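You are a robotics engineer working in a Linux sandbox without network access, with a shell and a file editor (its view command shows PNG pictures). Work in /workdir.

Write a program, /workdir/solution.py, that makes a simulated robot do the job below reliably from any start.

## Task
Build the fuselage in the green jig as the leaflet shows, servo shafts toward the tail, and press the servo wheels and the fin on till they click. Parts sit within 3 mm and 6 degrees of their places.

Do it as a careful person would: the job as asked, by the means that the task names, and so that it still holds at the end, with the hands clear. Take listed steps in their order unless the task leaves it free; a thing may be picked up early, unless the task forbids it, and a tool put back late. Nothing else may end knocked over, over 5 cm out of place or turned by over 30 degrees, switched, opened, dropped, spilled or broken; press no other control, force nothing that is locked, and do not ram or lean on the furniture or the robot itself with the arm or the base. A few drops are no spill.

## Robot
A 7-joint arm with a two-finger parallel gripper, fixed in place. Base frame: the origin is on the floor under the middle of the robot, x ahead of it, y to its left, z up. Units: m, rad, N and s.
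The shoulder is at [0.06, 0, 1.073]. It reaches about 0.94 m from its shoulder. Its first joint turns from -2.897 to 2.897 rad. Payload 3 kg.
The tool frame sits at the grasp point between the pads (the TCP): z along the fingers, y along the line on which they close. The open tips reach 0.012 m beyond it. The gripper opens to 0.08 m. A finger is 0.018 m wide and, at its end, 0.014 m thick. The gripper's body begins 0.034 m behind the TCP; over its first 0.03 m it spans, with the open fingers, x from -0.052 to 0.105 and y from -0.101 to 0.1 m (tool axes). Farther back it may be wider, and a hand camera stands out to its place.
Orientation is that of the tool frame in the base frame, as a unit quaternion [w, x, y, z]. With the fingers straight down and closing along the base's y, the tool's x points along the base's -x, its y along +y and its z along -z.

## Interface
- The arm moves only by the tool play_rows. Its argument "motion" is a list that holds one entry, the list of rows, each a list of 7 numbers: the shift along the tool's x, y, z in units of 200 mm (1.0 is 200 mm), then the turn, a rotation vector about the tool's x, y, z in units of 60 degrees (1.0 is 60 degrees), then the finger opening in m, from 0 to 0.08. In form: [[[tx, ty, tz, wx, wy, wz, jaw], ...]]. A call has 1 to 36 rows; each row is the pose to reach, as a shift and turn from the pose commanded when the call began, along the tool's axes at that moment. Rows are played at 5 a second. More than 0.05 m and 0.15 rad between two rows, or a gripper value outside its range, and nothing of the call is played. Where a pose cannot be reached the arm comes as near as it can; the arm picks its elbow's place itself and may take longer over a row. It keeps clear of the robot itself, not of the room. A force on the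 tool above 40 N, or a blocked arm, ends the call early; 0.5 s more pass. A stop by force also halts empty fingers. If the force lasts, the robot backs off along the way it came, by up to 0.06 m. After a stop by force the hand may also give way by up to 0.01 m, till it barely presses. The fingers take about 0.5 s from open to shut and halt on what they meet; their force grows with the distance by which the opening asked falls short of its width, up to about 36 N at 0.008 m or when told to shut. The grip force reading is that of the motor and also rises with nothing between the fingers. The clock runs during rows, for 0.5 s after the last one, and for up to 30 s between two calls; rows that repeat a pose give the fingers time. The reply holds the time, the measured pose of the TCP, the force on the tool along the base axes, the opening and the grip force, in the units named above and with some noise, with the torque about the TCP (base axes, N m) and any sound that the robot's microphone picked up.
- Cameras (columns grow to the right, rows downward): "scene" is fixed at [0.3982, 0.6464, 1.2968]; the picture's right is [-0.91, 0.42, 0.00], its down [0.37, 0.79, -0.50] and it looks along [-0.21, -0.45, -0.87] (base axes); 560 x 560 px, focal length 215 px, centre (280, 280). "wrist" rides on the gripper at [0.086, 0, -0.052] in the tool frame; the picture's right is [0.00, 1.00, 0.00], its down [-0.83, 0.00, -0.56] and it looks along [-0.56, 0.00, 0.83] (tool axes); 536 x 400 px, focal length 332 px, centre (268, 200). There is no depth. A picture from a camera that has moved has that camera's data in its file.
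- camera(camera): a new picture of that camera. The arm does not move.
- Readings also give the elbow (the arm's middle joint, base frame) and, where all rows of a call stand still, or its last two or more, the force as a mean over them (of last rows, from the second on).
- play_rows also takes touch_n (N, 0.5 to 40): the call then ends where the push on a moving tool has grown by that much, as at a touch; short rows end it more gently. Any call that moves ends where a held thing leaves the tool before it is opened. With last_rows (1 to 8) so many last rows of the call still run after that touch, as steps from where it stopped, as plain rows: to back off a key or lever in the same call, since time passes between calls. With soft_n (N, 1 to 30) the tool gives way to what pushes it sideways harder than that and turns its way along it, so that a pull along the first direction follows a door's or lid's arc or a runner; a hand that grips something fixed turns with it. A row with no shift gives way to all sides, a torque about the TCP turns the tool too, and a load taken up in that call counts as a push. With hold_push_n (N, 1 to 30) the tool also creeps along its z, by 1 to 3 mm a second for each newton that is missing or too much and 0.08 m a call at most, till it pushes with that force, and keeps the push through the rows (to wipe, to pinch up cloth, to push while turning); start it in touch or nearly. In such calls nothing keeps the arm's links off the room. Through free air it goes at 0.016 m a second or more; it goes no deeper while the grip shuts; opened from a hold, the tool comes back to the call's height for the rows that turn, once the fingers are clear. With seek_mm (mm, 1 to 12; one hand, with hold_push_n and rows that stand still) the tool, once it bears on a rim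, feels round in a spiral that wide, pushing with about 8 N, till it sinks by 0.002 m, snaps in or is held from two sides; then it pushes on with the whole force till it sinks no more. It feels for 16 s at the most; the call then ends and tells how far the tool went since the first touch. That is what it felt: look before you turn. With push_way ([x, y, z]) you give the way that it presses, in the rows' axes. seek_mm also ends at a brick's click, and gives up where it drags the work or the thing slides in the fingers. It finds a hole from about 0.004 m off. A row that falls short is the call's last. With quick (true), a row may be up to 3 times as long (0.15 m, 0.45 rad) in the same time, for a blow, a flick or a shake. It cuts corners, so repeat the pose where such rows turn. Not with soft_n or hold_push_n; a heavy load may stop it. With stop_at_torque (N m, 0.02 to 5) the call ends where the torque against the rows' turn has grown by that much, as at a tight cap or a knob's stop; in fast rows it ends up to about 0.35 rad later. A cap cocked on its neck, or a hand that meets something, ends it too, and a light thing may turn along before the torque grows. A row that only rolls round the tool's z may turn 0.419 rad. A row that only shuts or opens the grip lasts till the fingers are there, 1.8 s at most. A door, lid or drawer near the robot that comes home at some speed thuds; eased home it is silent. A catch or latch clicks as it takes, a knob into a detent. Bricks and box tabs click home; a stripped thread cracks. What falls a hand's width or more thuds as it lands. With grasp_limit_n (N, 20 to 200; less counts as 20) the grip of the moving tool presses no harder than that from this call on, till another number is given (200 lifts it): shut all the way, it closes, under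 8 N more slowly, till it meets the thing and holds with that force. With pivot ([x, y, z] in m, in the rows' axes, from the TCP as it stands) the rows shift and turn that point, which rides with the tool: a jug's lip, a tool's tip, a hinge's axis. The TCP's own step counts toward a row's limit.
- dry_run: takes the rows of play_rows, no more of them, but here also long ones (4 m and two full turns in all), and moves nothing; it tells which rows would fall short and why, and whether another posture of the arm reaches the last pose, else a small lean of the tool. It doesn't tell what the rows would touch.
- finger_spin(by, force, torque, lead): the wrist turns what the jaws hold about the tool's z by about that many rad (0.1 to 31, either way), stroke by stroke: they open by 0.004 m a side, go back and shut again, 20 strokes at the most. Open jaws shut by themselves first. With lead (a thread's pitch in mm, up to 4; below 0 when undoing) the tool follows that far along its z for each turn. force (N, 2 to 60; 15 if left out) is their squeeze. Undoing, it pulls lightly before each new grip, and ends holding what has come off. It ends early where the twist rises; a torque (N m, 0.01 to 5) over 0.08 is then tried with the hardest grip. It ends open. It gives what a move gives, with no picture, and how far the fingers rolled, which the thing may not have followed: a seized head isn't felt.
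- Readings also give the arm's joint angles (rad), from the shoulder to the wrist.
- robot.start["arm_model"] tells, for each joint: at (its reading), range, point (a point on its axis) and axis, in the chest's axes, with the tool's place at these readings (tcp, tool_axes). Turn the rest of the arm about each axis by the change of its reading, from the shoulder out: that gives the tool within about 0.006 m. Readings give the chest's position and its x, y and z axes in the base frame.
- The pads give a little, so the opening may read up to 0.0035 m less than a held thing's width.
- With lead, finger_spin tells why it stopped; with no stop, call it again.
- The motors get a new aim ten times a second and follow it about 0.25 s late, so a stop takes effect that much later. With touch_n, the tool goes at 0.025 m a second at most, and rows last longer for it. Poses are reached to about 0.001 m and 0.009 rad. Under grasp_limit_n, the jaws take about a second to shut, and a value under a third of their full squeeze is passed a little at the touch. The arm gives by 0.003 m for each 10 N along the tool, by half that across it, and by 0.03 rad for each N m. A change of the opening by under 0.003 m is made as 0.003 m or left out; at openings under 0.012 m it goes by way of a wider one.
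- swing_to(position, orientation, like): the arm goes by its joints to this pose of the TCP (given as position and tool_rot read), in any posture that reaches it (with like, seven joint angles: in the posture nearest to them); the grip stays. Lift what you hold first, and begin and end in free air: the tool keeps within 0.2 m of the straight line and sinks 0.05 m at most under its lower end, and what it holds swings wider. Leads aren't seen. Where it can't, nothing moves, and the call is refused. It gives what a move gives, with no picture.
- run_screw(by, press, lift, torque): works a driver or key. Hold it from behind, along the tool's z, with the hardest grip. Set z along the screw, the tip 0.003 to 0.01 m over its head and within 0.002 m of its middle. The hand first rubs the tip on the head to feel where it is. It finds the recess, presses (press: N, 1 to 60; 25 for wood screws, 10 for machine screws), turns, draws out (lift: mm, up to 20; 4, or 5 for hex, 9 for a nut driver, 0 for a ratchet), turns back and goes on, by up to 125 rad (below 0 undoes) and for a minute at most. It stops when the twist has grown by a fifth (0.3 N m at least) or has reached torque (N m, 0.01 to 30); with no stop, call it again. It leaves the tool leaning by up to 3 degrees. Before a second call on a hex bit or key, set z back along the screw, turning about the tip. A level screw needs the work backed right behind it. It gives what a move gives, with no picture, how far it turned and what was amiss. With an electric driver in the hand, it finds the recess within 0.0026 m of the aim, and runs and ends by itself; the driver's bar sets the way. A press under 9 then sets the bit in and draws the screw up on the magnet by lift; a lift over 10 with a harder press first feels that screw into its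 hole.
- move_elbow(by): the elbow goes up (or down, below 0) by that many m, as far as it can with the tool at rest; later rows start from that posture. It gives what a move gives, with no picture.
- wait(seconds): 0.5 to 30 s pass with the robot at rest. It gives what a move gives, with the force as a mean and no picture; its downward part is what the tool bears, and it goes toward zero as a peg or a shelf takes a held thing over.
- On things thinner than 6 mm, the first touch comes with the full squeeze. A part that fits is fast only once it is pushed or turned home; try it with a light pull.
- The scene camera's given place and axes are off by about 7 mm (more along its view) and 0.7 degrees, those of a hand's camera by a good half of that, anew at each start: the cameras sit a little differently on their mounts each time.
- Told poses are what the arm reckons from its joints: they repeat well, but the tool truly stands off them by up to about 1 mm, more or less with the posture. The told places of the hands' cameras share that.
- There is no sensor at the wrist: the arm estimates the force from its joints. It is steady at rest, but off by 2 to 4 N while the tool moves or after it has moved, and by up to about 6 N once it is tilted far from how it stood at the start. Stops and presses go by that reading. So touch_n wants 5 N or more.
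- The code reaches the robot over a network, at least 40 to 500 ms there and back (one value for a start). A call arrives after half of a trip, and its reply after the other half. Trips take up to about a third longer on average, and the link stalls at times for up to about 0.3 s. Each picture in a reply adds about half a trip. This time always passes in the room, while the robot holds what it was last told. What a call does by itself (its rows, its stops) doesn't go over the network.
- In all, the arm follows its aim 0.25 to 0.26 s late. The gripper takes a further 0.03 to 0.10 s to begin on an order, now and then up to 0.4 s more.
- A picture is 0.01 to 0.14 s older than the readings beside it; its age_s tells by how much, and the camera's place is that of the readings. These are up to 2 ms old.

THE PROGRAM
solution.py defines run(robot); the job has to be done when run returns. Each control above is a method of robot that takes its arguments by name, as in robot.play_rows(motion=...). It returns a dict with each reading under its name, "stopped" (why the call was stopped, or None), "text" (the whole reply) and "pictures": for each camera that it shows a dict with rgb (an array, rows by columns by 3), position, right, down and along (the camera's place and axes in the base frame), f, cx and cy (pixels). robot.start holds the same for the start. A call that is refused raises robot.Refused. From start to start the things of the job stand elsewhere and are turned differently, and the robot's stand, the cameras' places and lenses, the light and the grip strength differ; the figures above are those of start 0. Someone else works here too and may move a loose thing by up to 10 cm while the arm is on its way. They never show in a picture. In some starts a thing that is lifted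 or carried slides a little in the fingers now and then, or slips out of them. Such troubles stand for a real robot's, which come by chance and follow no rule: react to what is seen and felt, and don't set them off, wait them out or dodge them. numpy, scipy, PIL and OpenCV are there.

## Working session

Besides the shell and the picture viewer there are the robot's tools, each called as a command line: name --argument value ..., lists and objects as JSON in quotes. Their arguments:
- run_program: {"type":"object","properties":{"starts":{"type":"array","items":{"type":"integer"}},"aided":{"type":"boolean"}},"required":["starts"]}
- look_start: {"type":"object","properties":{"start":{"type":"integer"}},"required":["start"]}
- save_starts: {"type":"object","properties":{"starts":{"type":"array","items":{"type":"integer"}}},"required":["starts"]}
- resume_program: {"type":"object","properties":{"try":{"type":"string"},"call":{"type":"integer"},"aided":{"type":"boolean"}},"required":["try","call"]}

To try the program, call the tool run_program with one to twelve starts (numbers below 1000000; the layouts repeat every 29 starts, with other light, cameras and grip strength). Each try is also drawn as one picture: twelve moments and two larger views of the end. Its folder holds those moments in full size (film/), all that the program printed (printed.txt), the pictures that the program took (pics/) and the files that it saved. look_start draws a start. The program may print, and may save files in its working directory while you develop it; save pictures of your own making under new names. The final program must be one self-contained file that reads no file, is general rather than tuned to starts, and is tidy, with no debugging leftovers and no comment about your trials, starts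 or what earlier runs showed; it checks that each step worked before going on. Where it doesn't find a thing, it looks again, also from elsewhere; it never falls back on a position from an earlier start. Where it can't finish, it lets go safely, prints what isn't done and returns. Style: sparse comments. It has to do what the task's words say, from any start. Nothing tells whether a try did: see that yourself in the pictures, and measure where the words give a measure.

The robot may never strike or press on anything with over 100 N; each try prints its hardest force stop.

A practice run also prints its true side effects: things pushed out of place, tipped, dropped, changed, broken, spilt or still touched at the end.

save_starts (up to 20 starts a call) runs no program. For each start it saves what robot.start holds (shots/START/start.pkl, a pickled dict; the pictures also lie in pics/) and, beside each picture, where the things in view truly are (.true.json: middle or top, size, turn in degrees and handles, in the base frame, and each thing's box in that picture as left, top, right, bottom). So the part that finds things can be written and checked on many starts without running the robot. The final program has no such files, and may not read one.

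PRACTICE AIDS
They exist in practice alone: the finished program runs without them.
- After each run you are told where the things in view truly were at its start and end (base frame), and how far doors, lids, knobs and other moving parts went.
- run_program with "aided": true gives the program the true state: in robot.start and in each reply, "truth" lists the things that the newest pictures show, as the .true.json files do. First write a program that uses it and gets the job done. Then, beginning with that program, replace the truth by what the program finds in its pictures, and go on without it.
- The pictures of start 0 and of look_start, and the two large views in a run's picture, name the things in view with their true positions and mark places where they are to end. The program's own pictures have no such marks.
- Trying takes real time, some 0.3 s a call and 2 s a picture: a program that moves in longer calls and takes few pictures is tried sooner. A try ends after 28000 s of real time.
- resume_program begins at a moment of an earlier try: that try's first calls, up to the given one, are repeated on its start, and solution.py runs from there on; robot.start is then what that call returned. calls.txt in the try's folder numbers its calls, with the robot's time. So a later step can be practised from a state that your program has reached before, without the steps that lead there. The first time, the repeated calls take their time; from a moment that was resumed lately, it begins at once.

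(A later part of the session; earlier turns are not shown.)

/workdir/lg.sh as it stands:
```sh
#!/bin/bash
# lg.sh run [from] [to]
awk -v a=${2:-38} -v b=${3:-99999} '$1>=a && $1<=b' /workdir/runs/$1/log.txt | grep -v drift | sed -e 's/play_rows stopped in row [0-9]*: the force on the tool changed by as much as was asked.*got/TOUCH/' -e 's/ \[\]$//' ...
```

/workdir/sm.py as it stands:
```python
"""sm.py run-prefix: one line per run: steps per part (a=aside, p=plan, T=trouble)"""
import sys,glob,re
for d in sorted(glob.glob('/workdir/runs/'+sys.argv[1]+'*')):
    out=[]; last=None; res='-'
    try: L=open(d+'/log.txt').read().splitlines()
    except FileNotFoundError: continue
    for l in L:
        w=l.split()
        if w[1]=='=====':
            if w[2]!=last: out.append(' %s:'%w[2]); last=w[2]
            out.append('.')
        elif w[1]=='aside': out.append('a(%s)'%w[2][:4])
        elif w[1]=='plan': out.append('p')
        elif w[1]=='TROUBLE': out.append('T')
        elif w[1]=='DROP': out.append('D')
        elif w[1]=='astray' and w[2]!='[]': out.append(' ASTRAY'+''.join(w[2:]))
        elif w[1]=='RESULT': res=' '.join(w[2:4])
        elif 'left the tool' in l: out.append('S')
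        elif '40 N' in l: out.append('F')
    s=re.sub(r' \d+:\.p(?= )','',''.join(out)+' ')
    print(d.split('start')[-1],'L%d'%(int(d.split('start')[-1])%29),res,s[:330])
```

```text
truly, at the start (base frame, m): forked former middle [0.61, 0.297, 0.781], turned 0.0 degrees; firewall middle [0.61, 0.185, 0.772], turned 0.0 degrees; low former middle [0.61, 0.073, 0.768], turned 0.0 degrees; window former middle [0.61, -0.039, 0.781], turned 0.0 degrees; nose hatch middle [0.819, -0.258, 0.754], turned 149.0 degrees; wing dowel middle [0.385, -0.128, 0.759], turned 0.0 degrees; wing dowel middle [0.425, -0.128, 0.759], turned 0.0 degrees; fuselage side middle [0.277, 0.136, 0.773], turned -87.0 degrees; fuselage side middle [0.383, 0.125, 0.777], turned -89.0 degrees; tail boom middle [0.544, 0.033, 0.77], turned -89.0 degrees; tailplane middle [0.321, -0.141, 0.754], turned 0.0 degrees; micro servo middle [0.426, -0.019, 0.756], turned -98.0 degrees; micro servo middle [0.629, -0.38, 0.76], turned 162.0 degrees; small battery middle [0.619, -0.202, 0.756], turned 83.0 degrees; receiver middle [0.485, -0.238, 0.761], turned -3.0 degrees; servo plate middle [0.509, -0.323, 0.755], turned 9.0 degrees
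truly, at the end (base frame, m): forked former middle [0.505, 0.102, 0.782], turned -91.0 degrees; firewall middle [0.505, 0.282, 0.773], turned 90.0 degrees; low former middle [0.505, 0.012, 0.769], turned 90.0 degrees; window former middle [0.505, 0.192, 0.782], turned -90.0 degrees; nose hatch middle [0.506, 0.243, 0.809], turned -90.0 degrees; wing dowel middle [0.507, 0.119, 0.812], turned 89.0 degrees; wing dowel middle [0.506, 0.175, 0.812], turned 89.0 degrees; fuselage side middle [0.474, 0.148, 0.789], turned -90.0 degrees; fuselage side middle [0.536, 0.147, 0.789], turned -90.0 degrees; tail boom middle [0.505, -0.047, 0.79], turned -90.0 degrees; tailplane middle [0.505, -0.182, 0.793], turned -90.0 degrees; micro servo middle [0.523, 0.058, 0.802], turned -90.0 degrees; micro servo middle [0.489, 0.058, 0.802], turned -90.0 degrees; small battery middle [0.505, 0.237, 0.775], turned 90.0 degrees; receiver middle [0.506, 0.147, 0.78], turned 89.0 degrees; servo plate middle [0.506, 0.057, 0.8], turned 90.0 degrees
Setback: the hatch slipped out of the fingers
RESULT []

start 80: the program ran to its end; ended at 3589 s after 2344 calls; force stops 0; side effects: none; picture: runs/023_start80/film.png
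truly, at the start (base frame, m): forked former middle [0.292, 0.641, 0.781], turned 45.0 degrees; firewall middle [0.371, 0.562, 0.772], turned 45.0 degrees; low former middle [0.45, 0.483, 0.768], turned 45.0 degrees; window former middle [0.53, 0.404, 0.781], turned 45.0 degrees; nose hatch middle [0.813, 0.313, 0.754], turned 78.0 degrees; wing dowel middle [0.433, 0.181, 0.759], turned 45.0 degrees; wing dowel middle [0.461, 0.21, 0.759], turned 45.0 degrees; fuselage side middle [0.171, 0.334, 0.779], turned -45.0 degrees; fuselage side middle [0.203, 0.366, 0.779], turned -45.0 degrees; tail boom middle [0.385, 0.408, 0.773], turned -63.0 degrees; tailplane middle [0.396, 0.121, 0.754], turned 47.0 degrees; micro servo middle [0.545, 0.015, 0.76], turned -145.0 degrees; micro servo middle [0.495, 0.116, 0.756], turned -107.0 degrees; small battery middle [0.527, -0.047, 0.756], turned -33.0 degrees; receiver middle [0.594, 0.187, 0.76], turned -41.0 degrees; servo plate middle [0.709, 0.12, 0.75], turned 61.0 degrees
truly, at the end (base frame, m): forked former middle [0.333, 0.334, 0.767], turned -147.0 degrees; firewall middle [0.225, 0.449, 0.751], turned -135.0 degrees; low former middle [0.413, 0.248, 0.766], turned 131.0 degrees; window former middle [0.299, 0.382, 0.781], turned -42.0 degrees; nose hatch middle [0.247, 0.393, 0.762], turned -45.0 degrees; wing dowel middle [0.248, 0.217, 0.748], turned -71.0 degrees; wing dowel middle [0.397, 0.575, 0.755], turned 130.0 degrees; fuselage side middle [0.348, 0.37, 0.793], turned -50.0 degrees; fuselage side middle [0.229, 0.24, 0.771], turned -69.0 degrees; tail boom middle [0.453, 0.201, 0.778], turned -47.0 degrees; tailplane middle [0.545, 0.103, 0.763], turned -47.0 degrees; micro servo middle [0.37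, 0.271, 0.798], turned -68.0 degrees; micro servo middle [0.401, 0.283, 0.79], turned -69.0 degrees; small battery middle [0.26, 0.526, 0.775], turned -45.0 degrees; receiver middle [0.281, 0.412, 0.748], turned 45.0 degrees; servo plate middle [0.385, 0.277, 0.793], turned 111.0 degrees
truly, parts that move: vice jaw slides from 0 (shut) to 80 (open) mm: 0 at the start, 0 to 0 on the way, 0 at the end; vice handle turns from 0 (shut) to 7200 (open) degrees: 0 at the start, 0 to 0 on the way, 0 at the end
Setback: the hatch slipped out of the fingers
Setback: the dowel met something on its way
Setback: the dowel met something on its way
Setback: the dowel met something on its way
Setback: the dowel met something on its way
Setback: the dowel has moved
Setback: the dowel cannot be gripped
Setback: the dowel cannot be gripped
Setback: the hand met something by the dowel
Setback: something is in the way: stopped in row 1: the force on the tool changed by as much as was asked; the commanded pose now lies on the row's line, as far along as the tool got
Setback: the dowel was not found
Setback: the dowel cannot be gripped
Setback: the dowel cannot be gripped
Setback: the dowel cannot be gripped
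Setback: the dowel cannot be gripped
Setback: the dowel was not found
Setback: the dowel has moved
Setback: the fingers met something by the dowel
Setback: the fingers met something by the dowel
Setback: the dowel has moved
Setback: the dowel was not found
Setback: the fingers met something by the dowel
Setback: the grip on the dowel failed
Setback: the hand met something by the dowel
Setback: the dowel has moved
Setback: the hand met something by the hatch
Setback: the dowel has moved
Setback: something is in the way: stopped in row 3: the force on the tool changed by as much as was asked; the commanded pose now lies on the row's line, as far along as the tool got
Setback: the dowel cannot be gripped
Setback: something is in the way: stopped in row 3: the force on the tool changed by as much as was asked; the commanded pose now lies on the row's line, as far along as the tool got
Setback: the fingers met something by the hatch
Setback: the fingers met something by the hatch
Setback: the tailplane cannot be gripped
Setback: the tailplane cannot be gripped
Setback: the tailplane cannot be gripped
Setback: the tailplane cannot be gripped
Setback: the tailplane cannot be gripped
Setback: the tailplane cannot be gripped
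Setback: the tailplane cannot be gripped
RESULT ['receiver', 'window former', 'forked former', 'side', 'side', 'boom', 'servo', 'servo wheel', 'dowel', 'dowel', 'hatch', 'tailplane', 'fin']

start 81: the program ran to its end; ended at 3395 s after 2080 calls; force stops 0; side effects: none; picture: runs/023_start81/film.png
truly, at the start (base frame, m): forked former middle [0.61, 0.347, 0.781], turned 0.0 degrees; firewall middle [0.61, 0.235, 0.772], turned 0.0 degrees; low former middle [0.61, 0.123, 0.768], turned 0.0 degrees; window former middle [0.61, 0.011, 0.781], turned 0.0 degrees; nose hatch middle [0.784, -0.192, 0.754], turned 71.0 degrees; wing dowel middle [0.385, -0.078, 0.759], turned 0.0 degrees; wing dowel middle [0.425, -0.078, 0.759], turned 0.0 degrees; fuselage side middle [0.288, 0.177, 0.775], turned -92.0 degrees; fuselage side middle [0.352, 0.215, 0.779], turned -90.0 degrees; tail boom middle [0.407, 0.217, 0.772], turned -90.0 degrees; tailplane middle [0.31, -0.095, 0.754], turned 2.0 degrees; micro servo middle [0.438, 0.002, 0.756], turned 38.0 degrees; micro servo middle [0.412, -0.157, 0.756], turned 10.0 degrees; small battery middle [0.463, -0.311, 0.76], turned 59.0 degrees; receiver middle [0.813, -0.285, 0.761], turned -34.0 degrees; servo plate middle [0.541, -0.225, 0.751], turned 13.0 degrees
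truly, at the end (base frame, m): forked former middle [0.558, 0.017, 0.777], turned -65.0 degrees; firewall middle [0.592, 0.399, 0.753], turned 117.0 degrees; low former middle [0.577, -0.033, 0.777], turned 98.0 degrees; window former middle [0.572, 0.206, 0.765], turned 30.0 degrees; nose hatch middle [0.573, 0.313, 0.77], turned -90.0 degrees; wing dowel middle [0.401, -0.1, 0.771], turned 32.0 degrees; fuselage side middle [0.606, 0.106, 0.796], turned -87.0 degrees; fuselage side middle [0.406, -0.048, 0.777], turned -154.0 degrees; tail boom middle [0.507, 0.004, 0.799], turned -91.0 degrees; tailplane middle [0.504, -0.131, 0.794], turned -91.0 degrees; micro servo middle [0.573, -0.01, 0.761], turned -21.0 degrees; micro servo middle [0.527, -0.01, 0.764], turned -152.0 degrees; small battery middle [0.504, 0.286, 0.775], turned 90.0 degrees; receiver middle [0.505, 0.197, 0.78], turned -91.0 degrees; servo plate middle [0.537, -0.011, 0.777], turned 111.0 degrees; servo wheel middle [0.53, -0.027, 0.766], turned -151.0 degrees
Setback: the grip on the dowel failed
Setback: the fingers met something by the dowel
Setback: the grip on the dowel failed
Setback: the grip on the dowel failed
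Setback: the fingers met something by the dowel
Setback: the hand met something by the dowel
Setback: the fingers met something by the dowel
Setback: the dowel cannot be gripped
Setback: the dowel cannot be gripped
Setback: the dowel cannot be gripped
Setback: the dowel cannot be gripped
Setback: the hand met something by the dowel
Setback: the dowel cannot be gripped
Setback: the dowel cannot be gripped
Setback: the dowel cannot be gripped
Setback: the dowel cannot be gripped
Setback: the dowel cannot be gripped
Setback: the dowel cannot be gripped
Setback: the dowel cannot be gripped
Setback: the dowel cannot be gripped
Setback: the dowel cannot be gripped
Setback: the hatch cannot be gripped
Setback: the hatch cannot be gripped
Setback: the hatch cannot be gripped
Setback: the hatch cannot be gripped
Setback: the hatch cannot be gripped
Setback: the hatch cannot be gripped
Setback: the hatch cannot be gripped
RESULT ['window former', 'forked former', 'low former', 'side', 'boom', 'servo', 'servo wheel', 'dowel', 'dowel', 'hatch']
```

```bash
cd /workdir; python3 sm.py 023; for s in 71 80; do n=$(grep -m1 '===== 14' runs/023_start$s/log.txt | cut -d' ' -f1); echo $s; W=150 ./lg.sh 023_start$s $n $((n+75)); done
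```

```text
70 L12 ['servo wheel',  8:.a(boom).p 11:.pT.p 13:.T.T.T.T.T.T.T 
71 L13 ['dowel', 'dowel',  0:.a(boom).p 6:.pST.p 13:.pT.p 14:.pTTTT.T.T.T.T.pT.T 
72 L14 ['receiver', 'window  0:.a(boom).p 9:.a(serv).p 10:.pF 18:.p. ASTRAY['dowel'] 14:.. ASTRAY['dowel'] 15:.a(dowe).a(dowe)T.pT.pT.pT.a(dowe)T.pT.pT ASTRAY['windowformer','forkedformer','lowformer','side','side','servoplate','servo','servo','dowel','dowel','hatch','tailplane'] 14:.T.T.T.T.pT.T.T 15:.T.T.T.T.T.T.T 16:.T.T.T.T.T.T.T 17:.T.T.T.T.T.T.T 
73 L15 []  11:.pT.p 16:.pT.a(hatc).p 18:.p. ASTRAY['dowel'] 14:.. 
74 L16 ['battery', 'receiver',  0:.a(boom).p 5:.pT. 11:.a(serv).a(serv).pT.pT.p 18:.p. ASTRAY['dowel','dowel'] 14:.. 15:.a(dowe)TTT.T.T.T.T.T.T ASTRAY['battery','receiver','firewall','windowformer','forkedformer','lowformer','side','side','boom','servo','servowheel','servowheel','dowel','dowel','hatch','tailplane','fin'] 14:.T.T.T.T.T.T.T 15:.T.T.T.T.T.T.T 16
75 L17 -  1:.T.a(rece).p 7:.a(boom).p 10:.a(serv).a(serv).a(serv)FTTTT 
76 L18 ['servo', 'servo  8:.a(boom).p 11:.a(serv)T.a(serv)FT.a(serv)T.a(serv)T.a(serv)T.a(serv)FT.a(serv)T 
77 L19 ['dowel', 'hatch',  1:.a(rece).a(rece).p 8:.a(boom).p 15:.p.a(dowe)TT.pT.pT.pT.pT.pT.a(dowe)T 
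78 L20 ['battery', 'receiver',  0:.a(boom).p 16:.p. 18:.p. ASTRAY['dowel'] ASTRAY['dowel','hatch'] 15:.a(dowe)TTTT.a(dowe)FTTT.pT.a(dowe)T.pT.pT.pT 16:.T.T.T.T.T.T.T ASTRAY['battery','receiver','firewall','windowformer','forkedformer','lowformer','side','side','servoplate','servo','servowheel','servowheel','dowel','dowel','hatch','tailplane','fin'] 14:.pT.pT.
79 L21 []  0:.a(boom).p 16:.pST.p 18:.p. ASTRAY['dowel'] 14:.. 
80 L22 ['receiver', 'window  0:.a(boom).p 9:.a(serv).p 16:.pST.p 18:.p. ASTRAY['dowel'] 14:.. ASTRAY['dowel'] 15:.a(dowe)TTTT.a(dowe)T.T.T.a(dowe)T.pT.T ASTRAY['receiver','firewall','windowformer','lowformer','side','side','boom','servowheel','servowheel','dowel','dowel','hatch','tailplane'] 14:.T.T.T.T.T.pT.pT 15:.pT.a(dowe)T.T.pT.a(dowe)T.a(dowe)T.a(dowe
81 L23 ['window former',  8:.a(boom).p 14:.p. 18:.p. ASTRAY['dowel'] 14:.. ASTRAY['battery','dowel'] 15:.a(dowe).pT.pT.pT.pT.pT.pT.pT ASTRAY['firewall','windowformer','forkedformer','lowformer','side','side','boom','servoplate','servo','servo','servowheel','dowel','dowel','hatch','tailplane','fin'] 14:.T.T.T.T.pT.T.T 15:.T.T.T.T.T.T.T 16:.T.T.T.T.T.T.T 
71
735 ===== 14 dowel clock 1368.90 cpu 70.88 real 1226.55
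741 find dowel (409.9 -80.7 19.4|-90.2 11.6 .9) .70 .74
752 squared 252 0 66.00 [-.1, -.9, 2.1]
766 squared 39 0 66.00 [.6, -2.6, 2.2]
768 plan dowel (107.0 0 72.0|0 0 0) (0 46.0 3.0|-90.0 0 180.0) 6 20.00 20.00 False 2.37
774 pre-grasp .69 .90 [.2 .3 -.6|.9 0 .2]
776 down False False 22.20 [-.2, -1.9, 1.2] [.7 .2 .3|-.3 -.1 .3]
778 gripped 4.80 6 [-1.6, -1.2, 1.9] [.6 .1 -.1|-.3 -.1 .3]
784   firm .66 .67 slid .35 .84 26.53
784 in hand False [0 -.2 -.3|0 .4 0]
784 base side .00 [-.1 0 -.1|0 0 0]
784 base side .00 [.1 0 0|0 0 0]
787   firm .67 .69 slid .33 .88 29.21
787 in hand False [0 -.1 -.3|0 .5 0]
787 base side .00 [-.1 0 -.1|0 0 0]
787 base side .00 [.1 0 0|0 0 0]
788 lined up [-.1 .2 .3|.4 0 -.2]
789 pushed 68.45 [1.3, .4, .5] [-68.4 -.4 .7|-.3 -.1 -.1]
791   firm .64 .77 slid .35 .88 21.12
791 in hand False [0 -.2 -.3|0 .5 .1]
791 base side .00 [-.1 0 -.1|0 0 0]
791 base side .00 [.1 0 0|0 0 0]
791 threaded [[0, 0, 0], [0, 0, 0]]
792 pushed 23.17 [1.2, -.3, .1] [-23.2 .1 -.4|0 .2 0]
794   firm .63 .61 slid .37 .82 29.11
794 in hand False [0 -.1 -.3|0 .4 0]
794 base side .56 [-1.1 .5 -.2|.1 .4 -.1]
794 base side .00 [.1 0 0|0 0 0]
796 pushed 11.68 [3.2, -1.0, 2.5] [-11.7 .8 -1.5|0 0 .2]
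798   firm .56 .55 slid .35 .75 29.02
798 in hand False [0 -.1 -.3|0 .4 -.2]
798 base side .39 [-.7 1.3 -.3|.3 .3 .3]
798 base side .00 [.1 0 0|0 0 0]
798 threaded [[.2, .4, -.2], [0, 0, 0]]
799 !! play_rows TOUCH 
799 pushed 11.13 [2.5, -1.0, 1.8] [-11.1 -.5 -2.8|-.1 -.7 .1]
802   firm .64 .69 slid .35 .82 24.01
802 in hand False [0 -.1 -.4|0 .6 -.2]
802 base side .00 [-.7 1.3 -.3|.3 .3 .3]
802 base side .00 [.1 0 0|0 0 0]
805   firm .64 .70 slid .34 .87 28.72
805 in hand False [0 -.1 -.4|0 .6 -.1]
805 base side .00 [-.7 1.3 -.3|.3 .3 .3]
805 base side .00 [.1 0 0|0 0 0]
806 lined up [.3 0 .4|.3 -.1 -.3]
807 pushed 68.27 [2.7, -.8, 1.3] [-68.3 .6 .2|-.1 .1 .1]
809   firm .65 .78 slid .36 .87 29.62
809 in hand False [0 -.2 -.4|0 .6 -.1]
809 base side .00 [-.7 1.3 -.3|.3 .3 .3]
809 base side .00 [.1 0 0|0 0 0]
809 threaded [[0, 0, 0], [0, 0, 0]]
810 pushed 23.11 [.6, -1.8, .7] [-23.1 -.1 .7|-.1 0 .3]
80
675 ===== 14 dowel clock 1142.50 cpu 67.39 real 1016.92
681 find dowel (410.0 -80.6 19.2|-90.2 9.7 .6) .68 .67
692 squared 252 0 66.00 [-.7, 0, -.2]
706 squared 39 0 66.00 [-1.0, .4, .3]
708 plan dowel (107.0 0 72.0|0 0 0) (0 -46.0 3.0|90.0 0 180.0) 6 20.00 20.00 False 2.24
714 pre-grasp .69 .86 [.1 .4 -.5|.8 0 .2]
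716 down False False 21.93 [-1.4, -.2, 1.3] [.1 .2 -.1|-.2 0 -.2]
718 gripped 4.70 6 [-1.2, -.1, 1.4] [.1 .2 -.1|-.2 0 -.2]
724   firm .61 .55 slid .28 .79 27.88
724 in hand False [0 0 .2|0 -.4 .1]
724 base side .00 [.2 0 -.1|0 0 0]
724 base side .00 [.1 0 -.1|0 0 0]
727   firm .65 .61 slid .35 .81 25.38
727 in hand False [-.2 0 0|0 -.4 .1]
727 base side .00 [.2 0 -.1|0 0 0]
727 base side .00 [.1 0 -.1|0 0 0]
728 lined up [0 .7 0|-.1 .1 0]
729 pushed 68.23 [-.7, .7, .2] [-68.2 -.4 -.5|.4 -.2 0]
731   firm .62 .60 slid .35 .85 27.70
731 in hand False [-.2 0 0|0 -.5 .1]
731 base side .00 [.2 0 -.1|0 0 0]
731 base side .00 [.1 0 -.1|0 0 0]
731 threaded [[0, 0, 0], [0, 0, 0]]
732 pushed 23.22 [-1.1, -.5, .4] [-23.2 -.5 .2|-.3 .1 0]
734   firm .63 .39 slid .18 .66 22.46
734 in hand False [-.2 0 -.2|0 -.3 .1]
734 base side .00 [.2 0 -.1|0 0 0]
734 base side .59 [-.3 .5 0|.1 0 0]
735 pushed 9.60 [-1.4, -.1, -.4] [-9.6 -.2 -.4|.1 -.3 0]
737   firm .65 .41 slid .48 .69 23.02
737 in hand False [-.1 0 -.1|0 -.3 .1]
737 base side .00 [.2 0 -.1|0 0 0]
737 base side .51 [-.3 .2 .2|-.2 0 -.1]
737 threaded [[0, 0, 0], [0, -.1, .1]]
738 pushed .37 [-1.3, -.1, .2] [-.4 .5 .2|0 -.2 -.1]
738 centre [-.4, .2, 0]
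746 check dowel .61 .74 [.3 0 -.2|-.2 0 .2]
747 ===== 15 dowel clock 1254.10 cpu 70.16 real 1114.05
```

```bash
cd /workdir && for s in 72 74 78 80 81 77; do echo == $s; grep -E "check dowel|astray|find dowel|aside dowel|plan dowel" runs/023_start$s/log.txt | head -16 | cut -c1-130; done
```

```text
== 72
35 find dowel (409.5 -80.8 20.3|89.5 14.6 -1.2) 0.76 0.68
35 find dowel (410.5 -120.7 20.0|89.8 -28.9 0.5) 0.74 0.60
694 find dowel (409.9 -80.6 19.2|89.8 -9.5 -0.5) 0.69 0.73
721 plan dowel (107.0 0.0 72.0|0.0 0.0 0.0) (0.0 46.0 3.0|-90.0 0.0 180.0) 6 20.00 20.00 False 2.12
760 check dowel 0.59 0.79 [0.5 1.1 -1.2|1.8 0.0 0.1]
767 find dowel (410.0 -120.6 19.2|89.8 -7.6 -0.5) 0.68 0.71
794 plan dowel (163.0 0.0 72.0|0.0 0.0 0.0) (0.0 -46.0 3.0|90.0 0.0 180.0) 6 20.00 20.00 False 1.65
845 check dowel 0.59 0.79 [0.6 -0.7 0.0|-0.7 -0.0 0.1]
1008 check dowel 0.65 0.86 [-0.6 6.4 -0.4|0.4 -0.0 -0.1]
1008 check dowel 0.63 0.88 [-0.6 -1.6 -0.2|-0.9 0.0 -0.1]
1008 astray ['dowel']
1015 find dowel (106.3 6.5 72.8|0.3 1.9 0.3) 0.54 0.68
1034 find dowel (106.5 -0.2 73.2|-0.1 -0.9 -0.9) 0.49 0.66
1052 check dowel 0.59 0.87 [-0.2 -0.3 -0.2|-0.1 0.0 -0.3]
1052 check dowel 0.63 0.87 [-0.2 -3.4 -0.2|-0.1 0.0 -0.2]
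1052 astray ['dowel']
== 74
35 find dowel (409.1 -80.6 19.6|90.0 20.8 -0.2) 0.76 0.66
35 find dowel (409.9 -120.6 19.8|90.1 -7.9 -0.2) 0.73 0.56
761 find dowel (409.8 -80.9 19.9|-90.1 -5.2 -0.1) 0.68 0.71
788 plan dowel (107.0 0.0 72.0|0.0 0.0 0.0) (0.0 -46.0 3.0|90.0 0.0 180.0) 6 20.00 20.00 False 1.55
826 check dowel 0.57 0.74 [-0.2 0.5 -0.1|-0.6 -0.0 0.2]
833 find dowel (409.9 -120.5 19.3|-90.2 4.5 0.3) 0.68 0.62
860 plan dowel (163.0 0.0 72.0|0.0 0.0 0.0) (0.0 -46.0 3.0|90.0 0.0 180.0) 6 20.00 20.00 False 1.57
911 check dowel 0.55 0.80 [0.2 -1.5 -0.2|-0.8 -0.0 0.0]
1094 check dowel 0.61 0.85 [0.0 11.2 -1.4|-2.0 -0.0 0.6]
1094 check dowel 0.60 0.88 [0.0 -2.2 -0.8|0.6 0.0 0.2]
1094 astray ['dowel', 'dowel']
1101 find dowel (107.3 12.6 71.0|0.2 -1.8 -1.2) 0.53 0.67
1119 find dowel (106.5 -1.9 73.0|-1.0 10.4 -3.6) 0.52 0.68
1126 find dowel (162.8 -0.5 69.8|-0.2 -13.7 2.3) 0.56 0.72
1126 aside dowel (410.0 -120.0 19.0|90.0 0.0 0.0) (0.0 0.0 10.7|90.0 0.0 180.0) 6 20.00 20.00 False 4.98
1158 find dowel (195.8 -45.4 21.3|-94.3 -16.3 21.1) 0.33 0.79
== 78
36 find dowel (410.5 -80.6 19.6|90.5 20.3 1.0) 0.72 0.68
36 find dowel (410.0 -120.6 19.8|89.9 -21.6 0.2) 0.71 0.62
672 find dowel (410.0 -80.6 19.5|-89.8 -9.5 -0.4) 0.65 0.78
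699 plan dowel (107.0 0.0 72.0|0.0 0.0 0.0) (0.0 -46.0 3.0|90.0 0.0 180.0) 6 20.00 20.00 False 1.79
737 check dowel 0.50 0.74 [-0.9 1.1 0.3|-1.2 -0.0 0.0]
744 find dowel (410.0 -120.5 18.9|90.0 -6.6 0.0) 0.65 0.70
771 plan dowel (163.0 0.0 72.0|0.0 0.0 0.0) (0.0 -46.0 3.0|90.0 0.0 180.0) 6 20.00 20.00 False 2.05
809 check dowel 0.50 0.78 [-0.5 0.2 0.5|-0.6 0.0 -0.2]
980 check dowel 0.53 0.87 [-0.5 8.7 0.1|0.1 -0.0 -0.1]
980 check dowel 0.58 0.86 [-0.6 -1.3 -0.3|0.8 0.0 0.2]
980 astray ['dowel']
987 find dowel (106.4 9.5 68.0|0.4 4.4 3.6) 0.49 0.75
987 plan dowel (107.0 0.0 72.0|0.0 0.0 0.0) (0.0 46.0 1.0|-90.0 0.0 180.0) 6 20.00 28.00 False 1.94
1044 check dowel 0.49 0.79 [-0.7 0.7 -0.8|0.4 -0.0 -0.0]
1062 check dowel 0.59 0.86 [-0.7 1.0 -0.1|-0.5 0.0 -0.0]
1062 check dowel 0.60 0.85 [-0.8 -8.0 -0.3|0.5 0.0 0.1]
== 80
36 find dowel (410.9 -80.8 20.3|90.3 15.5 0.7) 0.73 0.68
36 find dowel (410.3 -120.7 19.8|89.7 -29.4 0.4) 0.72 0.63
681 find dowel (410.0 -80.6 19.2|-90.2 9.7 0.6) 0.68 0.67
708 plan dowel (107.0 0.0 72.0|0.0 0.0 0.0) (0.0 -46.0 3.0|90.0 0.0 180.0) 6 20.00 20.00 False 2.24
746 check dowel 0.61 0.74 [0.3 0.0 -0.2|-0.2 -0.0 0.2]
753 find dowel (409.9 -120.6 19.4|89.8 -10.7 -0.7) 0.67 0.62
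780 plan dowel (163.0 0.0 72.0|0.0 0.0 0.0) (0.0 -46.0 3.0|90.0 0.0 180.0) 6 20.00 20.00 False 1.82
830 check dowel 0.59 0.72 [0.0 -0.7 -0.2|-1.1 -0.0 0.3]
1063 check dowel 0.60 0.86 [-0.3 6.0 -0.0|0.0 -0.0 -0.1]
1063 check dowel 0.63 0.86 [-0.3 -1.7 -0.2|-0.8 -0.0 0.1]
1063 astray ['dowel']
1070 find dowel (106.6 6.1 72.9|0.1 9.9 -0.2) 0.50 0.69
1089 find dowel (106.9 -0.0 72.3|0.4 -2.0 0.1) 0.48 0.67
1107 check dowel 0.61 0.87 [0.0 -0.1 -0.3|-0.1 -0.0 0.1]
1107 check dowel 0.63 0.86 [-0.1 -4.3 -0.3|0.5 0.0 0.5]
1107 astray ['dowel']
== 81
35 find dowel (409.5 -80.6 19.5|89.7 19.1 -0.6) 0.74 0.72
35 find dowel (409.4 -120.6 19.8|89.9 19.6 -0.6) 0.75 0.60
672 find dowel (409.9 -80.7 19.4|89.8 -6.4 -0.7) 0.67 0.73
699 plan dowel (107.0 0.0 72.0|0.0 0.0 0.0) (0.0 46.0 3.0|-90.0 0.0 180.0) 6 20.00 20.00 False 2.67
737 check dowel 0.46 0.78 [-0.2 2.2 -2.4|-0.1 -0.0 0.1]
744 find dowel (106.3 -0.3 71.9|0.2 -6.4 -0.4) 0.48 0.71
751 find dowel (409.7 -120.7 20.4|-90.7 -13.1 1.7) 0.64 0.69
778 plan dowel (163.0 0.0 72.0|0.0 0.0 0.0) (0.0 46.2 1.0|-90.0 -10.0 180.0) 6 20.00 28.00 False 2.60
851 check dowel 0.56 0.84 [-0.5 0.3 -0.4|1.1 0.0 0.2]
1028 check dowel 0.57 0.84 [-0.7 -7.5 -0.1|0.8 0.0 0.2]
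1028 check dowel 0.61 0.87 [-0.5 0.3 -0.6|1.1 0.0 0.4]
1028 astray ['dowel']
1035 find dowel (106.4 -7.2 71.7|0.1 -2.8 0.1) 0.54 0.75
1053 find dowel (106.8 -0.2 71.0|0.2 -0.2 2.2) 0.52 0.76
1071 check dowel 0.54 0.87 [-0.3 0.5 -0.4|0.3 -0.0 -0.0]
1071 check dowel 0.61 0.88 [-0.3 2.3 -0.3|0.8 0.0 0.2]
== 77
35 find dowel (410.6 -80.7 19.5|90.4 20.5 0.7) 0.76 0.64
35 find dowel (410.2 -120.6 20.0|90.1 30.0 0.0) 0.76 0.64
704 find dowel (410.2 -80.6 19.4|-89.7 3.0 -1.0) 0.68 0.76
731 plan dowel (107.0 0.0 72.0|0.0 0.0 0.0) (0.0 -46.0 3.0|90.0 0.0 180.0) 6 20.00 20.00 False 1.76
768 check dowel 0.50 0.73 [-0.5 -1.7 -0.5|0.3 -0.0 -0.1]
775 find dowel (410.0 -120.5 19.1|-90.0 -1.0 -0.1) 0.67 0.67
802 plan dowel (163.0 0.0 72.0|0.0 0.0 0.0) (0.0 46.0 3.0|-90.0 0.0 180.0) 6 20.00 20.00 False 2.01
842 check dowel 0.53 0.75 [-0.6 3.4 -2.3|-0.4 0.0 -0.1]
849 find dowel (162.9 3.4 69.1|0.2 4.0 0.7) 0.55 0.72
849 aside dowel (410.0 -120.0 19.0|90.0 0.0 0.0) (0.0 0.0 10.7|90.0 0.0 180.0) 6 20.00 20.00 False 5.42
893 find dowel (280.9 47.8 50.8|22.4 6.3 85.0) 0.22 0.45
902 find dowel (480.4 -208.6 4.0|-165.0 69.8 -173.6) 0.17 0.79
908 find dowel (482.7 -210.3 16.5|-152.8 -41.5 -13.2) 0.05 0.76
917 find dowel (477.8 -208.6 8.4|12.4 -47.9 -165.9) 0.04 0.79
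950 find dowel (58.6 131.9 9.2|90.5 40.3 1.1) 0.18 0.62
956 find dowel (-43.6 29.6 6.8|23.9 77.9 -169.4) 0.05 0.91
```

```bash
cd /workdir && W=170 ./lg.sh 023_start71 810 900 | grep -v "firm\|base side .00"; cat show.py hist.py
```

```text
810 pushed 23.11 [.6, -1.8, .7] [-23.1 -.1 .7|-.1 0 .3]
812 in hand False [0 -.2 -.4|0 .6 -.1]
812 base side .57 [-1.2 .8 -.4|.6 .5 0]
814 pushed 11.88 [3.0, 1.1, 4.4] [-11.9 -.1 -1.4|.2 .2 -.4]
816 in hand False [0 -.1 -.3|0 .6 -.1]
816 base side .44 [-.8 1.7 -.4|-.9 -.1 .2]
816 threaded [[-.3, 2.2, -.3], [0, 0, 0]]
817 !! play_rows TOUCH 
817 pushed 9.56 [1.5, -.2, 2.4] [-9.6 0 -3.8|-.2 -.6 0]
820 in hand False [0 -.1 -.4|0 .6 -.2]
823 in hand False [0 -.2 -.4|0 .6 -.1]
824 lined up [1.1 -.3 .3|.3 0 .1]
825 pushed 68.46 [1.7, -.5, 2.3] [-68.5 .2 1.3|-.1 .2 -.1]
827 in hand False [0 -.2 -.4|0 .6 -.1]
827 threaded [[0, 0, 0], [0, 0, 0]]
828 pushed 23.41 [1.7, -1.0, 0] [-23.4 -.4 0|0 -.2 0]
830 in hand False [0 -.2 -.3|0 .6 -.1]
830 base side .45 [-1.7 1.1 -.2|-.7 .3 -.3]
832 pushed 11.35 [2.5, -1.4, 1.9] [-11.4 .4 -.8|-.2 .2 -.2]
834 in hand False [0 -.1 -.3|0 .6 -.1]
834 base side .39 [-1.7 .5 -.1|.5 .1 .1]
834 threaded [[-.2, -1.9, .1], [0, 0, 0]]
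835 !! play_rows TOUCH 
835 pushed 11.10 [2.4, -1.4, 1.4] [-11.1 .4 -2.9|.3 -.5 -.2]
836 TROUBLE the dowel does not go in 
838 !! play_rows TOUCH 
838 TROUBLE again the dowel met something on its way
840 !! play_rows TOUCH 
840 TROUBLE again the dowel met something on its way
842 !! play_rows TOUCH 
842 TROUBLE again the dowel met something on its way
843 !! play_rows TOUCH 
846 ===== 14 dowel clock 1591.20 cpu 76.14 real 1480.82
852 find dowel (53.3 134.3 10.6|-91.2 17.7 -7.7) .35 .59
858 find dowel (53.1 133.6 9.9|-87.7 -3.5 -9.0) .20 .42
867 find dowel (246.7 51.2 38.1|119.8 -8.2 -53.8) .39 .56
873 find dowel (217.8 67.6 20.2|112.6 20.9 23.0) .17 .68
879 find dowel (41.5 111.0 45.1|-32.6 -8.4 -8.2) .20 .80
885 find dowel (51.2 97.6 77.8|75.2 11.7 -3.3) .06 .70
"""show.py run 'python filter on n (c=call, l=label, p=part index)' [cols] [scale] [crop] [all]"""
exec(open('/workdir/dev.py').read())
a=sys.argv; ims=[];lab=[]
cols=int(a[3]) if len(a)>3 else 4; s=float(a[4]) if len(a)>4 else 1.5; cr=int(a[5]) if len(a)>5 else 400; mode=a[6] if len(a)>6 else ''
for run in a[1].split(','):
  for n in notes(run):
    if not eval(a[2],dict(c=n['call'],l=n['label'],p=n['part'])): continue
    i=n['part']; b=[(KIT()[i].shape,n['poses'][i])] if n['poses'][i] is not None else []
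    for v in note_views(n):
        if mode=='all': im=draw(v,note_bodies(n),s,None)
        elif mode=='raw': im=draw(v,b,s,cr or None,note_bodies(n,i),None)
        else: im=draw(v,b,s,cr or None,note_bodies(n,i))
        ims.append(im); lab.append('%s %d %s'%(run.split('start')[-1],n['call'],n['label']))
mont(ims,cols,'/workdir/tmp/a.png',lab); print(len(ims))
"""hist.py run 'regex of names' [from] [to]: changes of the aided truth in J"""
import re
exec(open('/workdir/dev.py').read())
np.set_printoptions(suppress=True)
run=sys.argv[1]; T=truths(run); a=int(sys.argv[3]) if len(sys.argv)>3 else 0; b=int(sys.argv[4]) if len(sys.argv)>4 else 99999
s=int(run.split('start')[1])%29
Jt=true_jig(things(s))
seen=[]
for c in sorted(T):
    for t in T[c]:
        if 'yaw' not in t or not re.search(sys.argv[2],t['name']): continue
        p=apply(inv(Jt),np.array(t['centre'])*1000); yaw=(t['yaw']-heading(Jt)+180)%360-180
        old=[x for x in seen if x[0]==t['name'] and np.linalg.norm(x[1]-p)<15]
        if old and np.linalg.norm(old[0][1]-p)<0.9 and abs(old[0][2]-t['tilt'])<1.5: continue
        seen=[x for x in seen if not any(x is o for o in old)]+[(t['name'],p,t['tilt'])]
        if a<=c<=b: print(c,t['name'],p.round(1),'tilt',t['tilt'],'yaw %.0f'%yaw)
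```

```bash
cd /workdir && export OMP_NUM_THREADS=1 PYTHONWARNINGS=ignore; for s in 80 74 81; do echo == $s; python3 hist.py 023_start$s "dowel" 725 1110 | head -40; grep "=====" runs/023_start$s/log.txt | awk '$1>700 && $1<1110 {printf "%s:%s(%d s) ", $1,$4,$6}'; echo; done
```

```text
== 80
725 wing dowel [106.9 -91.8  72. ] tilt 9 yaw -180
726 wing dowel [106.9 -91.8  73. ] tilt 9 yaw -180
728 wing dowel [107.6 -84.   73. ] tilt 9 yaw -180
729 wing dowel [106.9 -67.7  72. ] tilt 9 yaw -180
732 wing dowel [106.9 -22.5  72. ] tilt 9 yaw -180
735 wing dowel [106.2  -9.   72. ] tilt 9 yaw -180
738 wing dowel [107.6   0.9  72. ] tilt 9 yaw -180
739 wing dowel [106.9   0.2  72. ] tilt 9 yaw -180
772 wing dowel [107.6  -0.5  72. ] tilt 9 yaw -180
791 wing dowel [ 410.2 -120.7   44. ] tilt 9 yaw 90
804 wing dowel [ 409.5 -120.   108. ] tilt 9 yaw 90
805 wing dowel [163.4 -91.8  98. ] tilt 8 yaw 0
806 wing dowel [163.4 -91.8  86. ] tilt 9 yaw 0
807 wing dowel [163.4 -91.8  85. ] tilt 9 yaw 0
809 wing dowel [163.4 -91.8  73. ] tilt 8 yaw 0
812 wing dowel [162.7 -84.   73. ] tilt 8 yaw 0
813 wing dowel [163.4 -67.7  73. ] tilt 8 yaw 0
816 wing dowel [163.4 -22.5  73. ] tilt 8 yaw 0
818 wing dowel [106.9   4.4  72. ] tilt 9 yaw -180
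819 wing dowel [162.7  -9.   72. ] tilt 8 yaw 0
819 wing dowel [106.9   5.8  72. ] tilt 9 yaw -180
820 wing dowel [163.4  -9.7  72. ] tilt 8 yaw 0
822 wing dowel [163.4   0.2  73. ] tilt 8 yaw 0
822 wing dowel [107.6   9.4  73. ] tilt 9 yaw -180
823 wing dowel [163.4  -1.2  72. ] tilt 9 yaw 0
823 wing dowel [106.9   7.2  72. ] tilt 9 yaw -180
824 wing dowel [162.7  -0.5  72. ] tilt 9 yaw 0
850 wing dowel [163.4  -1.2  72. ] tilt 9 yaw 0
858 wing dowel [107.6   6.5  72. ] tilt 9 yaw -180
903 wing dowel [162.7  -1.9  72. ] tilt 9 yaw 0
909 wing dowel [163.4  -1.2  72. ] tilt 9 yaw 0
917 wing dowel [106.9   7.2  72. ] tilt 9 yaw -180
966 wing dowel [162.7  -0.5  72. ] tilt 9 yaw 0
1048 wing dowel [162.7  -1.9  72. ] tilt 9 yaw 0
1048 wing dowel [106.9   5.8  72. ] tilt 9 yaw -180
1080 wing dowel [163.4  -4.1  72. ] tilt 9 yaw 0
1080 wing dowel [106.9   0.2  72. ] tilt 9 yaw -180
747:dowel(1254 s) 831:hatch(1363 s) 890:hatch(1470 s) 967:tailplane(1611 s) 1003:fin(1666 s) 1045:fin(1729 s) 1064:dowel(1762 s) 1083:dowel(1787 s) 1108:dowel(1826 s) 
== 74
799 wing dowel [409.9 -80.8  44. ] tilt 9 yaw 90
801 wing dowel [ 160.2 -107.    58. ] tilt 9 yaw -180
802 wing dowel [107.9 -91.4  85. ] tilt 8 yaw -180
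805 wing dowel [106.5 -92.8  73. ] tilt 9 yaw -180
808 wing dowel [106.5 -84.3  73. ] tilt 9 yaw -180
809 wing dowel [107.2 -68.1  72. ] tilt 9 yaw -180
812 wing dowel [107.2 -22.8  72. ] tilt 9 yaw -180
813 wing dowel [107.2 -22.8  73. ] tilt 9 yaw -180
815 wing dowel [106.5  -9.4  72. ] tilt 9 yaw -180
816 wing dowel [106.5  -9.4  73. ] tilt 9 yaw -180
818 wing dowel [106.5   0.5  73. ] tilt 9 yaw -180
819 wing dowel [106.5   0.5  72. ] tilt 8 yaw -180
844 wing dowel [106.5  -0.9  72. ] tilt 9 yaw -180
869 wing dowel [ 409.9 -120.4   20. ] tilt 11 yaw 90
871 wing dowel [ 409.9 -120.4   45. ] tilt 11 yaw 90
872 wing dowel [ 409.1 -119.7   45. ] tilt 11 yaw 90
884 wing dowel [ 409.9 -120.4  109. ] tilt 11 yaw 90
885 wing dowel [163.1 -91.4  99. ] tilt 12 yaw 0
886 wing dowel [163.1 -92.8  87. ] tilt 12 yaw 0
889 wing dowel [162.4 -92.1  73. ] tilt 12 yaw 0
892 wing dowel [163.1 -84.3  74. ] tilt 11 yaw 0
893 wing dowel [163.1 -67.4  73. ] tilt 12 yaw 0
893 wing dowel [106.5   1.9  72. ] tilt 9 yaw -179
896 wing dowel [162.4 -22.8  74. ] tilt 12 yaw 0
896 wing dowel [105.8   5.5  72. ] tilt 9 yaw -180
899 wing dowel [163.1 -10.8  73. ] tilt 12 yaw 0
899 wing dowel [107.2   9.7  73. ] tilt 9 yaw -180
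900 wing dowel [162.4 -11.5  73. ] tilt 12 yaw 0
900 wing dowel [106.5   9.   73. ] tilt 9 yaw -180
901 wing dowel [163.1 -10.8  73. ] tilt 12 yaw 0
903 wing dowel [163.1   0.5  74. ] tilt 12 yaw 0
903 wing dowel [106.5  11.8  73. ] tilt 9 yaw -180
904 wing dowel [162.4  -1.6  72. ] tilt 11 yaw 0
904 wing dowel [106.5   9.   72. ] tilt 9 yaw -180
929 wing dowel [162.4  -1.6  72. ] tilt 9 yaw 0
931 wing dowel [107.2   8.3  72. ] tilt 9 yaw -180
978 wing dowel [163.1  -0.9  72. ] tilt 9 yaw 0
978 wing dowel [106.5   9.   72. ] tilt 9 yaw -180
979 wing dowel [163.1  -2.3  72. ] tilt 9 yaw 0
979 wing dowel [106.5   7.6  72. ] tilt 9 yaw -180
717:servo(0 s) 755:dowel(1411 s) 827:dowel(1540 s) 912:hatch(1675 s) 988:tailplane(1790 s) 1036:fin(1863 s) 1076:fin(1934 s) 1095:dowel(1975 s) 
== 81
726 wing dowel [107.   9.  72.] tilt 8 yaw 0
727 wing dowel [107.  10.  72.] tilt 8 yaw 0
729 wing dowel [106.   0.  72.] tilt 8 yaw 0
762 wing dowel [106.   1.  72.] tilt 9 yaw 0
787 wing dowel [ 410. -120.   20.] tilt 5 yaw 90
788 wing dowel [ 410. -120.   19.] tilt 5 yaw 90
789 wing dowel [ 410. -121.   44.] tilt 5 yaw 90
790 wing dowel [ 410. -120.   44.] tilt 5 yaw 90
791 wing dowel [195.  78. 108.] tilt 6 yaw 179
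792 wing dowel [163.  92.  87.] tilt 6 yaw -180
795 wing dowel [163.  92.  73.] tilt 6 yaw -180
798 wing dowel [163.  86.  73.] tilt 6 yaw -180
799 wing dowel [163.  69.  72.] tilt 6 yaw -180
799 wing dowel [107.  -1.  72.] tilt 9 yaw -1
802 wing dowel [163.  24.  75.] tilt 6 yaw -180
802 wing dowel [106.  -5.  73.] tilt 9 yaw 0
803 wing dowel [107.  -5.  73.] tilt 9 yaw -1
805 wing dowel [162.  13.  75.] tilt 6 yaw -180
805 wing dowel [106. -10.  73.] tilt 10 yaw -1
806 wing dowel [162.  13.  74.] tilt 6 yaw -180
806 wing dowel [106.  -9.  73.] tilt 9 yaw 0
809 wing dowel [162.  12.  75.] tilt 7 yaw -180
809 wing dowel [106. -10.  74.] tilt 10 yaw -1
810 wing dowel [162.  96.  75.] tilt 8 yaw -180
810 wing dowel [107.  -1.  72.] tilt 9 yaw 0
813 wing dowel [162.  94.  72.] tilt 7 yaw -180
816 wing dowel [162.  87.  72.] tilt 6 yaw -180
817 wing dowel [163.  70.  73.] tilt 7 yaw -180
817 wing dowel [107.  -3.  72.] tilt 9 yaw 0
820 wing dowel [162.  26.  73.] tilt 7 yaw -180
820 wing dowel [106.  -4.  72.] tilt 9 yaw 0
823 wing dowel [162.  12.  73.] tilt 7 yaw -180
823 wing dowel [106.  -7.  72.] tilt 9 yaw 0
826 wing dowel [163.  95.  72.] tilt 7 yaw -180
826 wing dowel [107.   1.  72.] tilt 9 yaw 0
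827 wing dowel [163.  96.  73.] tilt 7 yaw -180
828 wing dowel [163.  95.  73.] tilt 7 yaw -180
829 wing dowel [162.  95.  73.] tilt 7 yaw -180
832 wing dowel [162.  86.  74.] tilt 7 yaw -180
833 wing dowel [162.  70.  72.] tilt 7 yaw -180
738:dowel(1222 s) 745:dowel(1231 s) 852:hatch(1408 s) 928:tailplane(1532 s) 968:fin(1605 s) 1010:fin(1688 s) 1029:dowel(1723 s) 1047:dowel(1751 s) 1072:dowel(1797 s) 1098:dowel(1853 s) 
```

```bash
cd /workdir && export OMP_NUM_THREADS=1 PYTHONWARNINGS=ignore; python3 hist.py 023_start71 "dowel|fuselage side" 600 840 | head -70; grep -E "check side|base side 0.[1-9]" runs/023_start71/log.txt | cut -c1-90 | head -20
```

```text
652 fuselage side [135.  32.  49.] tilt 1 yaw 0
653 fuselage side [135.  31.  49.] tilt 0 yaw 0
654 fuselage side [135.  32.  49.] tilt 1 yaw 0
655 fuselage side [135.  31.  49.] tilt 1 yaw 0
656 fuselage side [135. -32.  49.] tilt 1 yaw 0
658 fuselage side [135. -31.  49.] tilt 1 yaw 0
723 fuselage side [135. -32.  49.] tilt 1 yaw 0
724 fuselage side [135. -31.  49.] tilt 1 yaw 0
724 fuselage side [135.  32.  49.] tilt 2 yaw 0
725 fuselage side [135.  31.  49.] tilt 1 yaw 0
726 fuselage side [135. -32.  49.] tilt 3 yaw 0
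726 fuselage side [135.  30.  49.] tilt 1 yaw 0
727 fuselage side [135. -31.  49.] tilt 0 yaw 0
727 fuselage side [135.  32.  49.] tilt 2 yaw 0
752 fuselage side [135.  31.  49.] tilt 0 yaw 0
777 wing dowel [410. -80.  20.] tilt 9 yaw 90
779 wing dowel [410. -80.  45.] tilt 9 yaw 90
781 wing dowel [180. 115.  49.] tilt 8 yaw 0
782 wing dowel [107.  92.  87.] tilt 8 yaw 0
785 wing dowel [107.  92.  73.] tilt 8 yaw 0
786 wing dowel [107.  92.  74.] tilt 8 yaw 0
788 wing dowel [107.  85.  73.] tilt 9 yaw 0
789 wing dowel [107.  68.  73.] tilt 8 yaw 0
789 fuselage side [135. -32.  49.] tilt 1 yaw 0
792 wing dowel [107.  23.  74.] tilt 8 yaw 0
792 fuselage side [134.  31.  51.] tilt 1 yaw 0
793 fuselage side [135.  31.  51.] tilt 1 yaw 0
795 wing dowel [106.  11.  76.] tilt 8 yaw 0
795 fuselage side [135. -36.  49.] tilt 11 yaw 0
795 fuselage side [134.  27.  54.] tilt 4 yaw 0
796 fuselage side [135. -36.  50.] tilt 11 yaw 0
796 fuselage side [134.  28.  54.] tilt 4 yaw 0
797 fuselage side [134.  28.  53.] tilt 4 yaw 0
799 wing dowel [107.  12.  76.] tilt 8 yaw 0
799 fuselage side [135. -35.  50.] tilt 9 yaw 0
799 fuselage side [135.  28.  53.] tilt 3 yaw 0
800 wing dowel [107.  95.  76.] tilt 9 yaw 0
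800 fuselage side [135. -31.  49.] tilt 1 yaw 0
800 fuselage side [134.  32.  49.] tilt 3 yaw 0
803 wing dowel [106.  93.  74.] tilt 8 yaw 0
806 wing dowel [107.  85.  73.] tilt 9 yaw 0
807 wing dowel [106.  69.  74.] tilt 8 yaw 0
807 fuselage side [135. -33.  49.] tilt 4 yaw 0
807 fuselage side [134.  30.  51.] tilt 1 yaw 0
808 fuselage side [134.  30.  50.] tilt 1 yaw 0
810 wing dowel [106.  23.  74.] tilt 8 yaw 0
810 fuselage side [135. -32.  49.] tilt 3 yaw 0
810 fuselage side [134.  30.  51.] tilt 1 yaw 0
813 wing dowel [108.  10.  77.] tilt 9 yaw 0
813 fuselage side [135. -36.  49.] tilt 11 yaw 0
813 fuselage side [135.  27.  54.] tilt 5 yaw 0
814 wing dowel [107.  11.  77.] tilt 9 yaw 0
814 fuselage side [135. -36.  50.] tilt 10 yaw 0
814 fuselage side [135.  28.  54.] tilt 3 yaw 0
818 wing dowel [107.  96.  76.] tilt 9 yaw 0
818 fuselage side [135. -31.  49.] tilt 1 yaw 0
818 fuselage side [134.  32.  49.] tilt 3 yaw 0
821 wing dowel [107.  95.  74.] tilt 9 yaw 0
824 wing dowel [107.  86.  73.] tilt 9 yaw 0
825 wing dowel [106.  70.  73.] tilt 9 yaw 0
825 fuselage side [135. -33.  49.] tilt 4 yaw 0
825 fuselage side [134.  30.  50.] tilt 1 yaw 0
828 wing dowel [107.  24.  75.] tilt 9 yaw 0
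828 fuselage side [135. -32.  49.] tilt 3 yaw 0
828 fuselage side [135.  31.  52.] tilt 1 yaw 0
831 wing dowel [106.  12.  75.] tilt 9 yaw 0
831 fuselage side [135. -35.  49.] tilt 9 yaw 0
831 fuselage side [134.  28.  52.] tilt 3 yaw 0
834 fuselage side [135. -35.  50.] tilt 9 yaw 0
835 wing dowel [106.  12.  76.] tilt 10 yaw 0
369 check side 0.68 0.57 [-0.1 0.3 -0.2|0.0 0.1 0.0]
407 check side 0.69 0.34 [0.2 -0.4 0.1|-0.0 -0.0 -0.1]
527 base side 0.78 [-0.2 -0.4 -0.2|-0.0 -0.1 -0.0]
527 base side 0.60 [-0.1 -0.2 -0.0|-0.1 0.0 -0.1]
530 base side 0.75 [-0.1 -0.4 -0.1|-0.0 -0.0 -0.0]
530 base side 0.55 [0.1 -0.4 -0.0|-0.2 -0.0 -0.1]
794 base side 0.56 [-1.1 0.5 -0.2|0.1 0.4 -0.1]
798 base side 0.39 [-0.7 1.3 -0.3|0.3 0.3 0.3]
812 base side 0.57 [-1.2 0.8 -0.4|0.6 0.5 0.0]
816 base side 0.44 [-0.8 1.7 -0.4|-0.9 -0.1 0.2]
830 base side 0.45 [-1.7 1.1 -0.2|-0.7 0.3 -0.3]
834 base side 0.39 [-1.7 0.5 -0.1|0.5 0.1 0.1]
```

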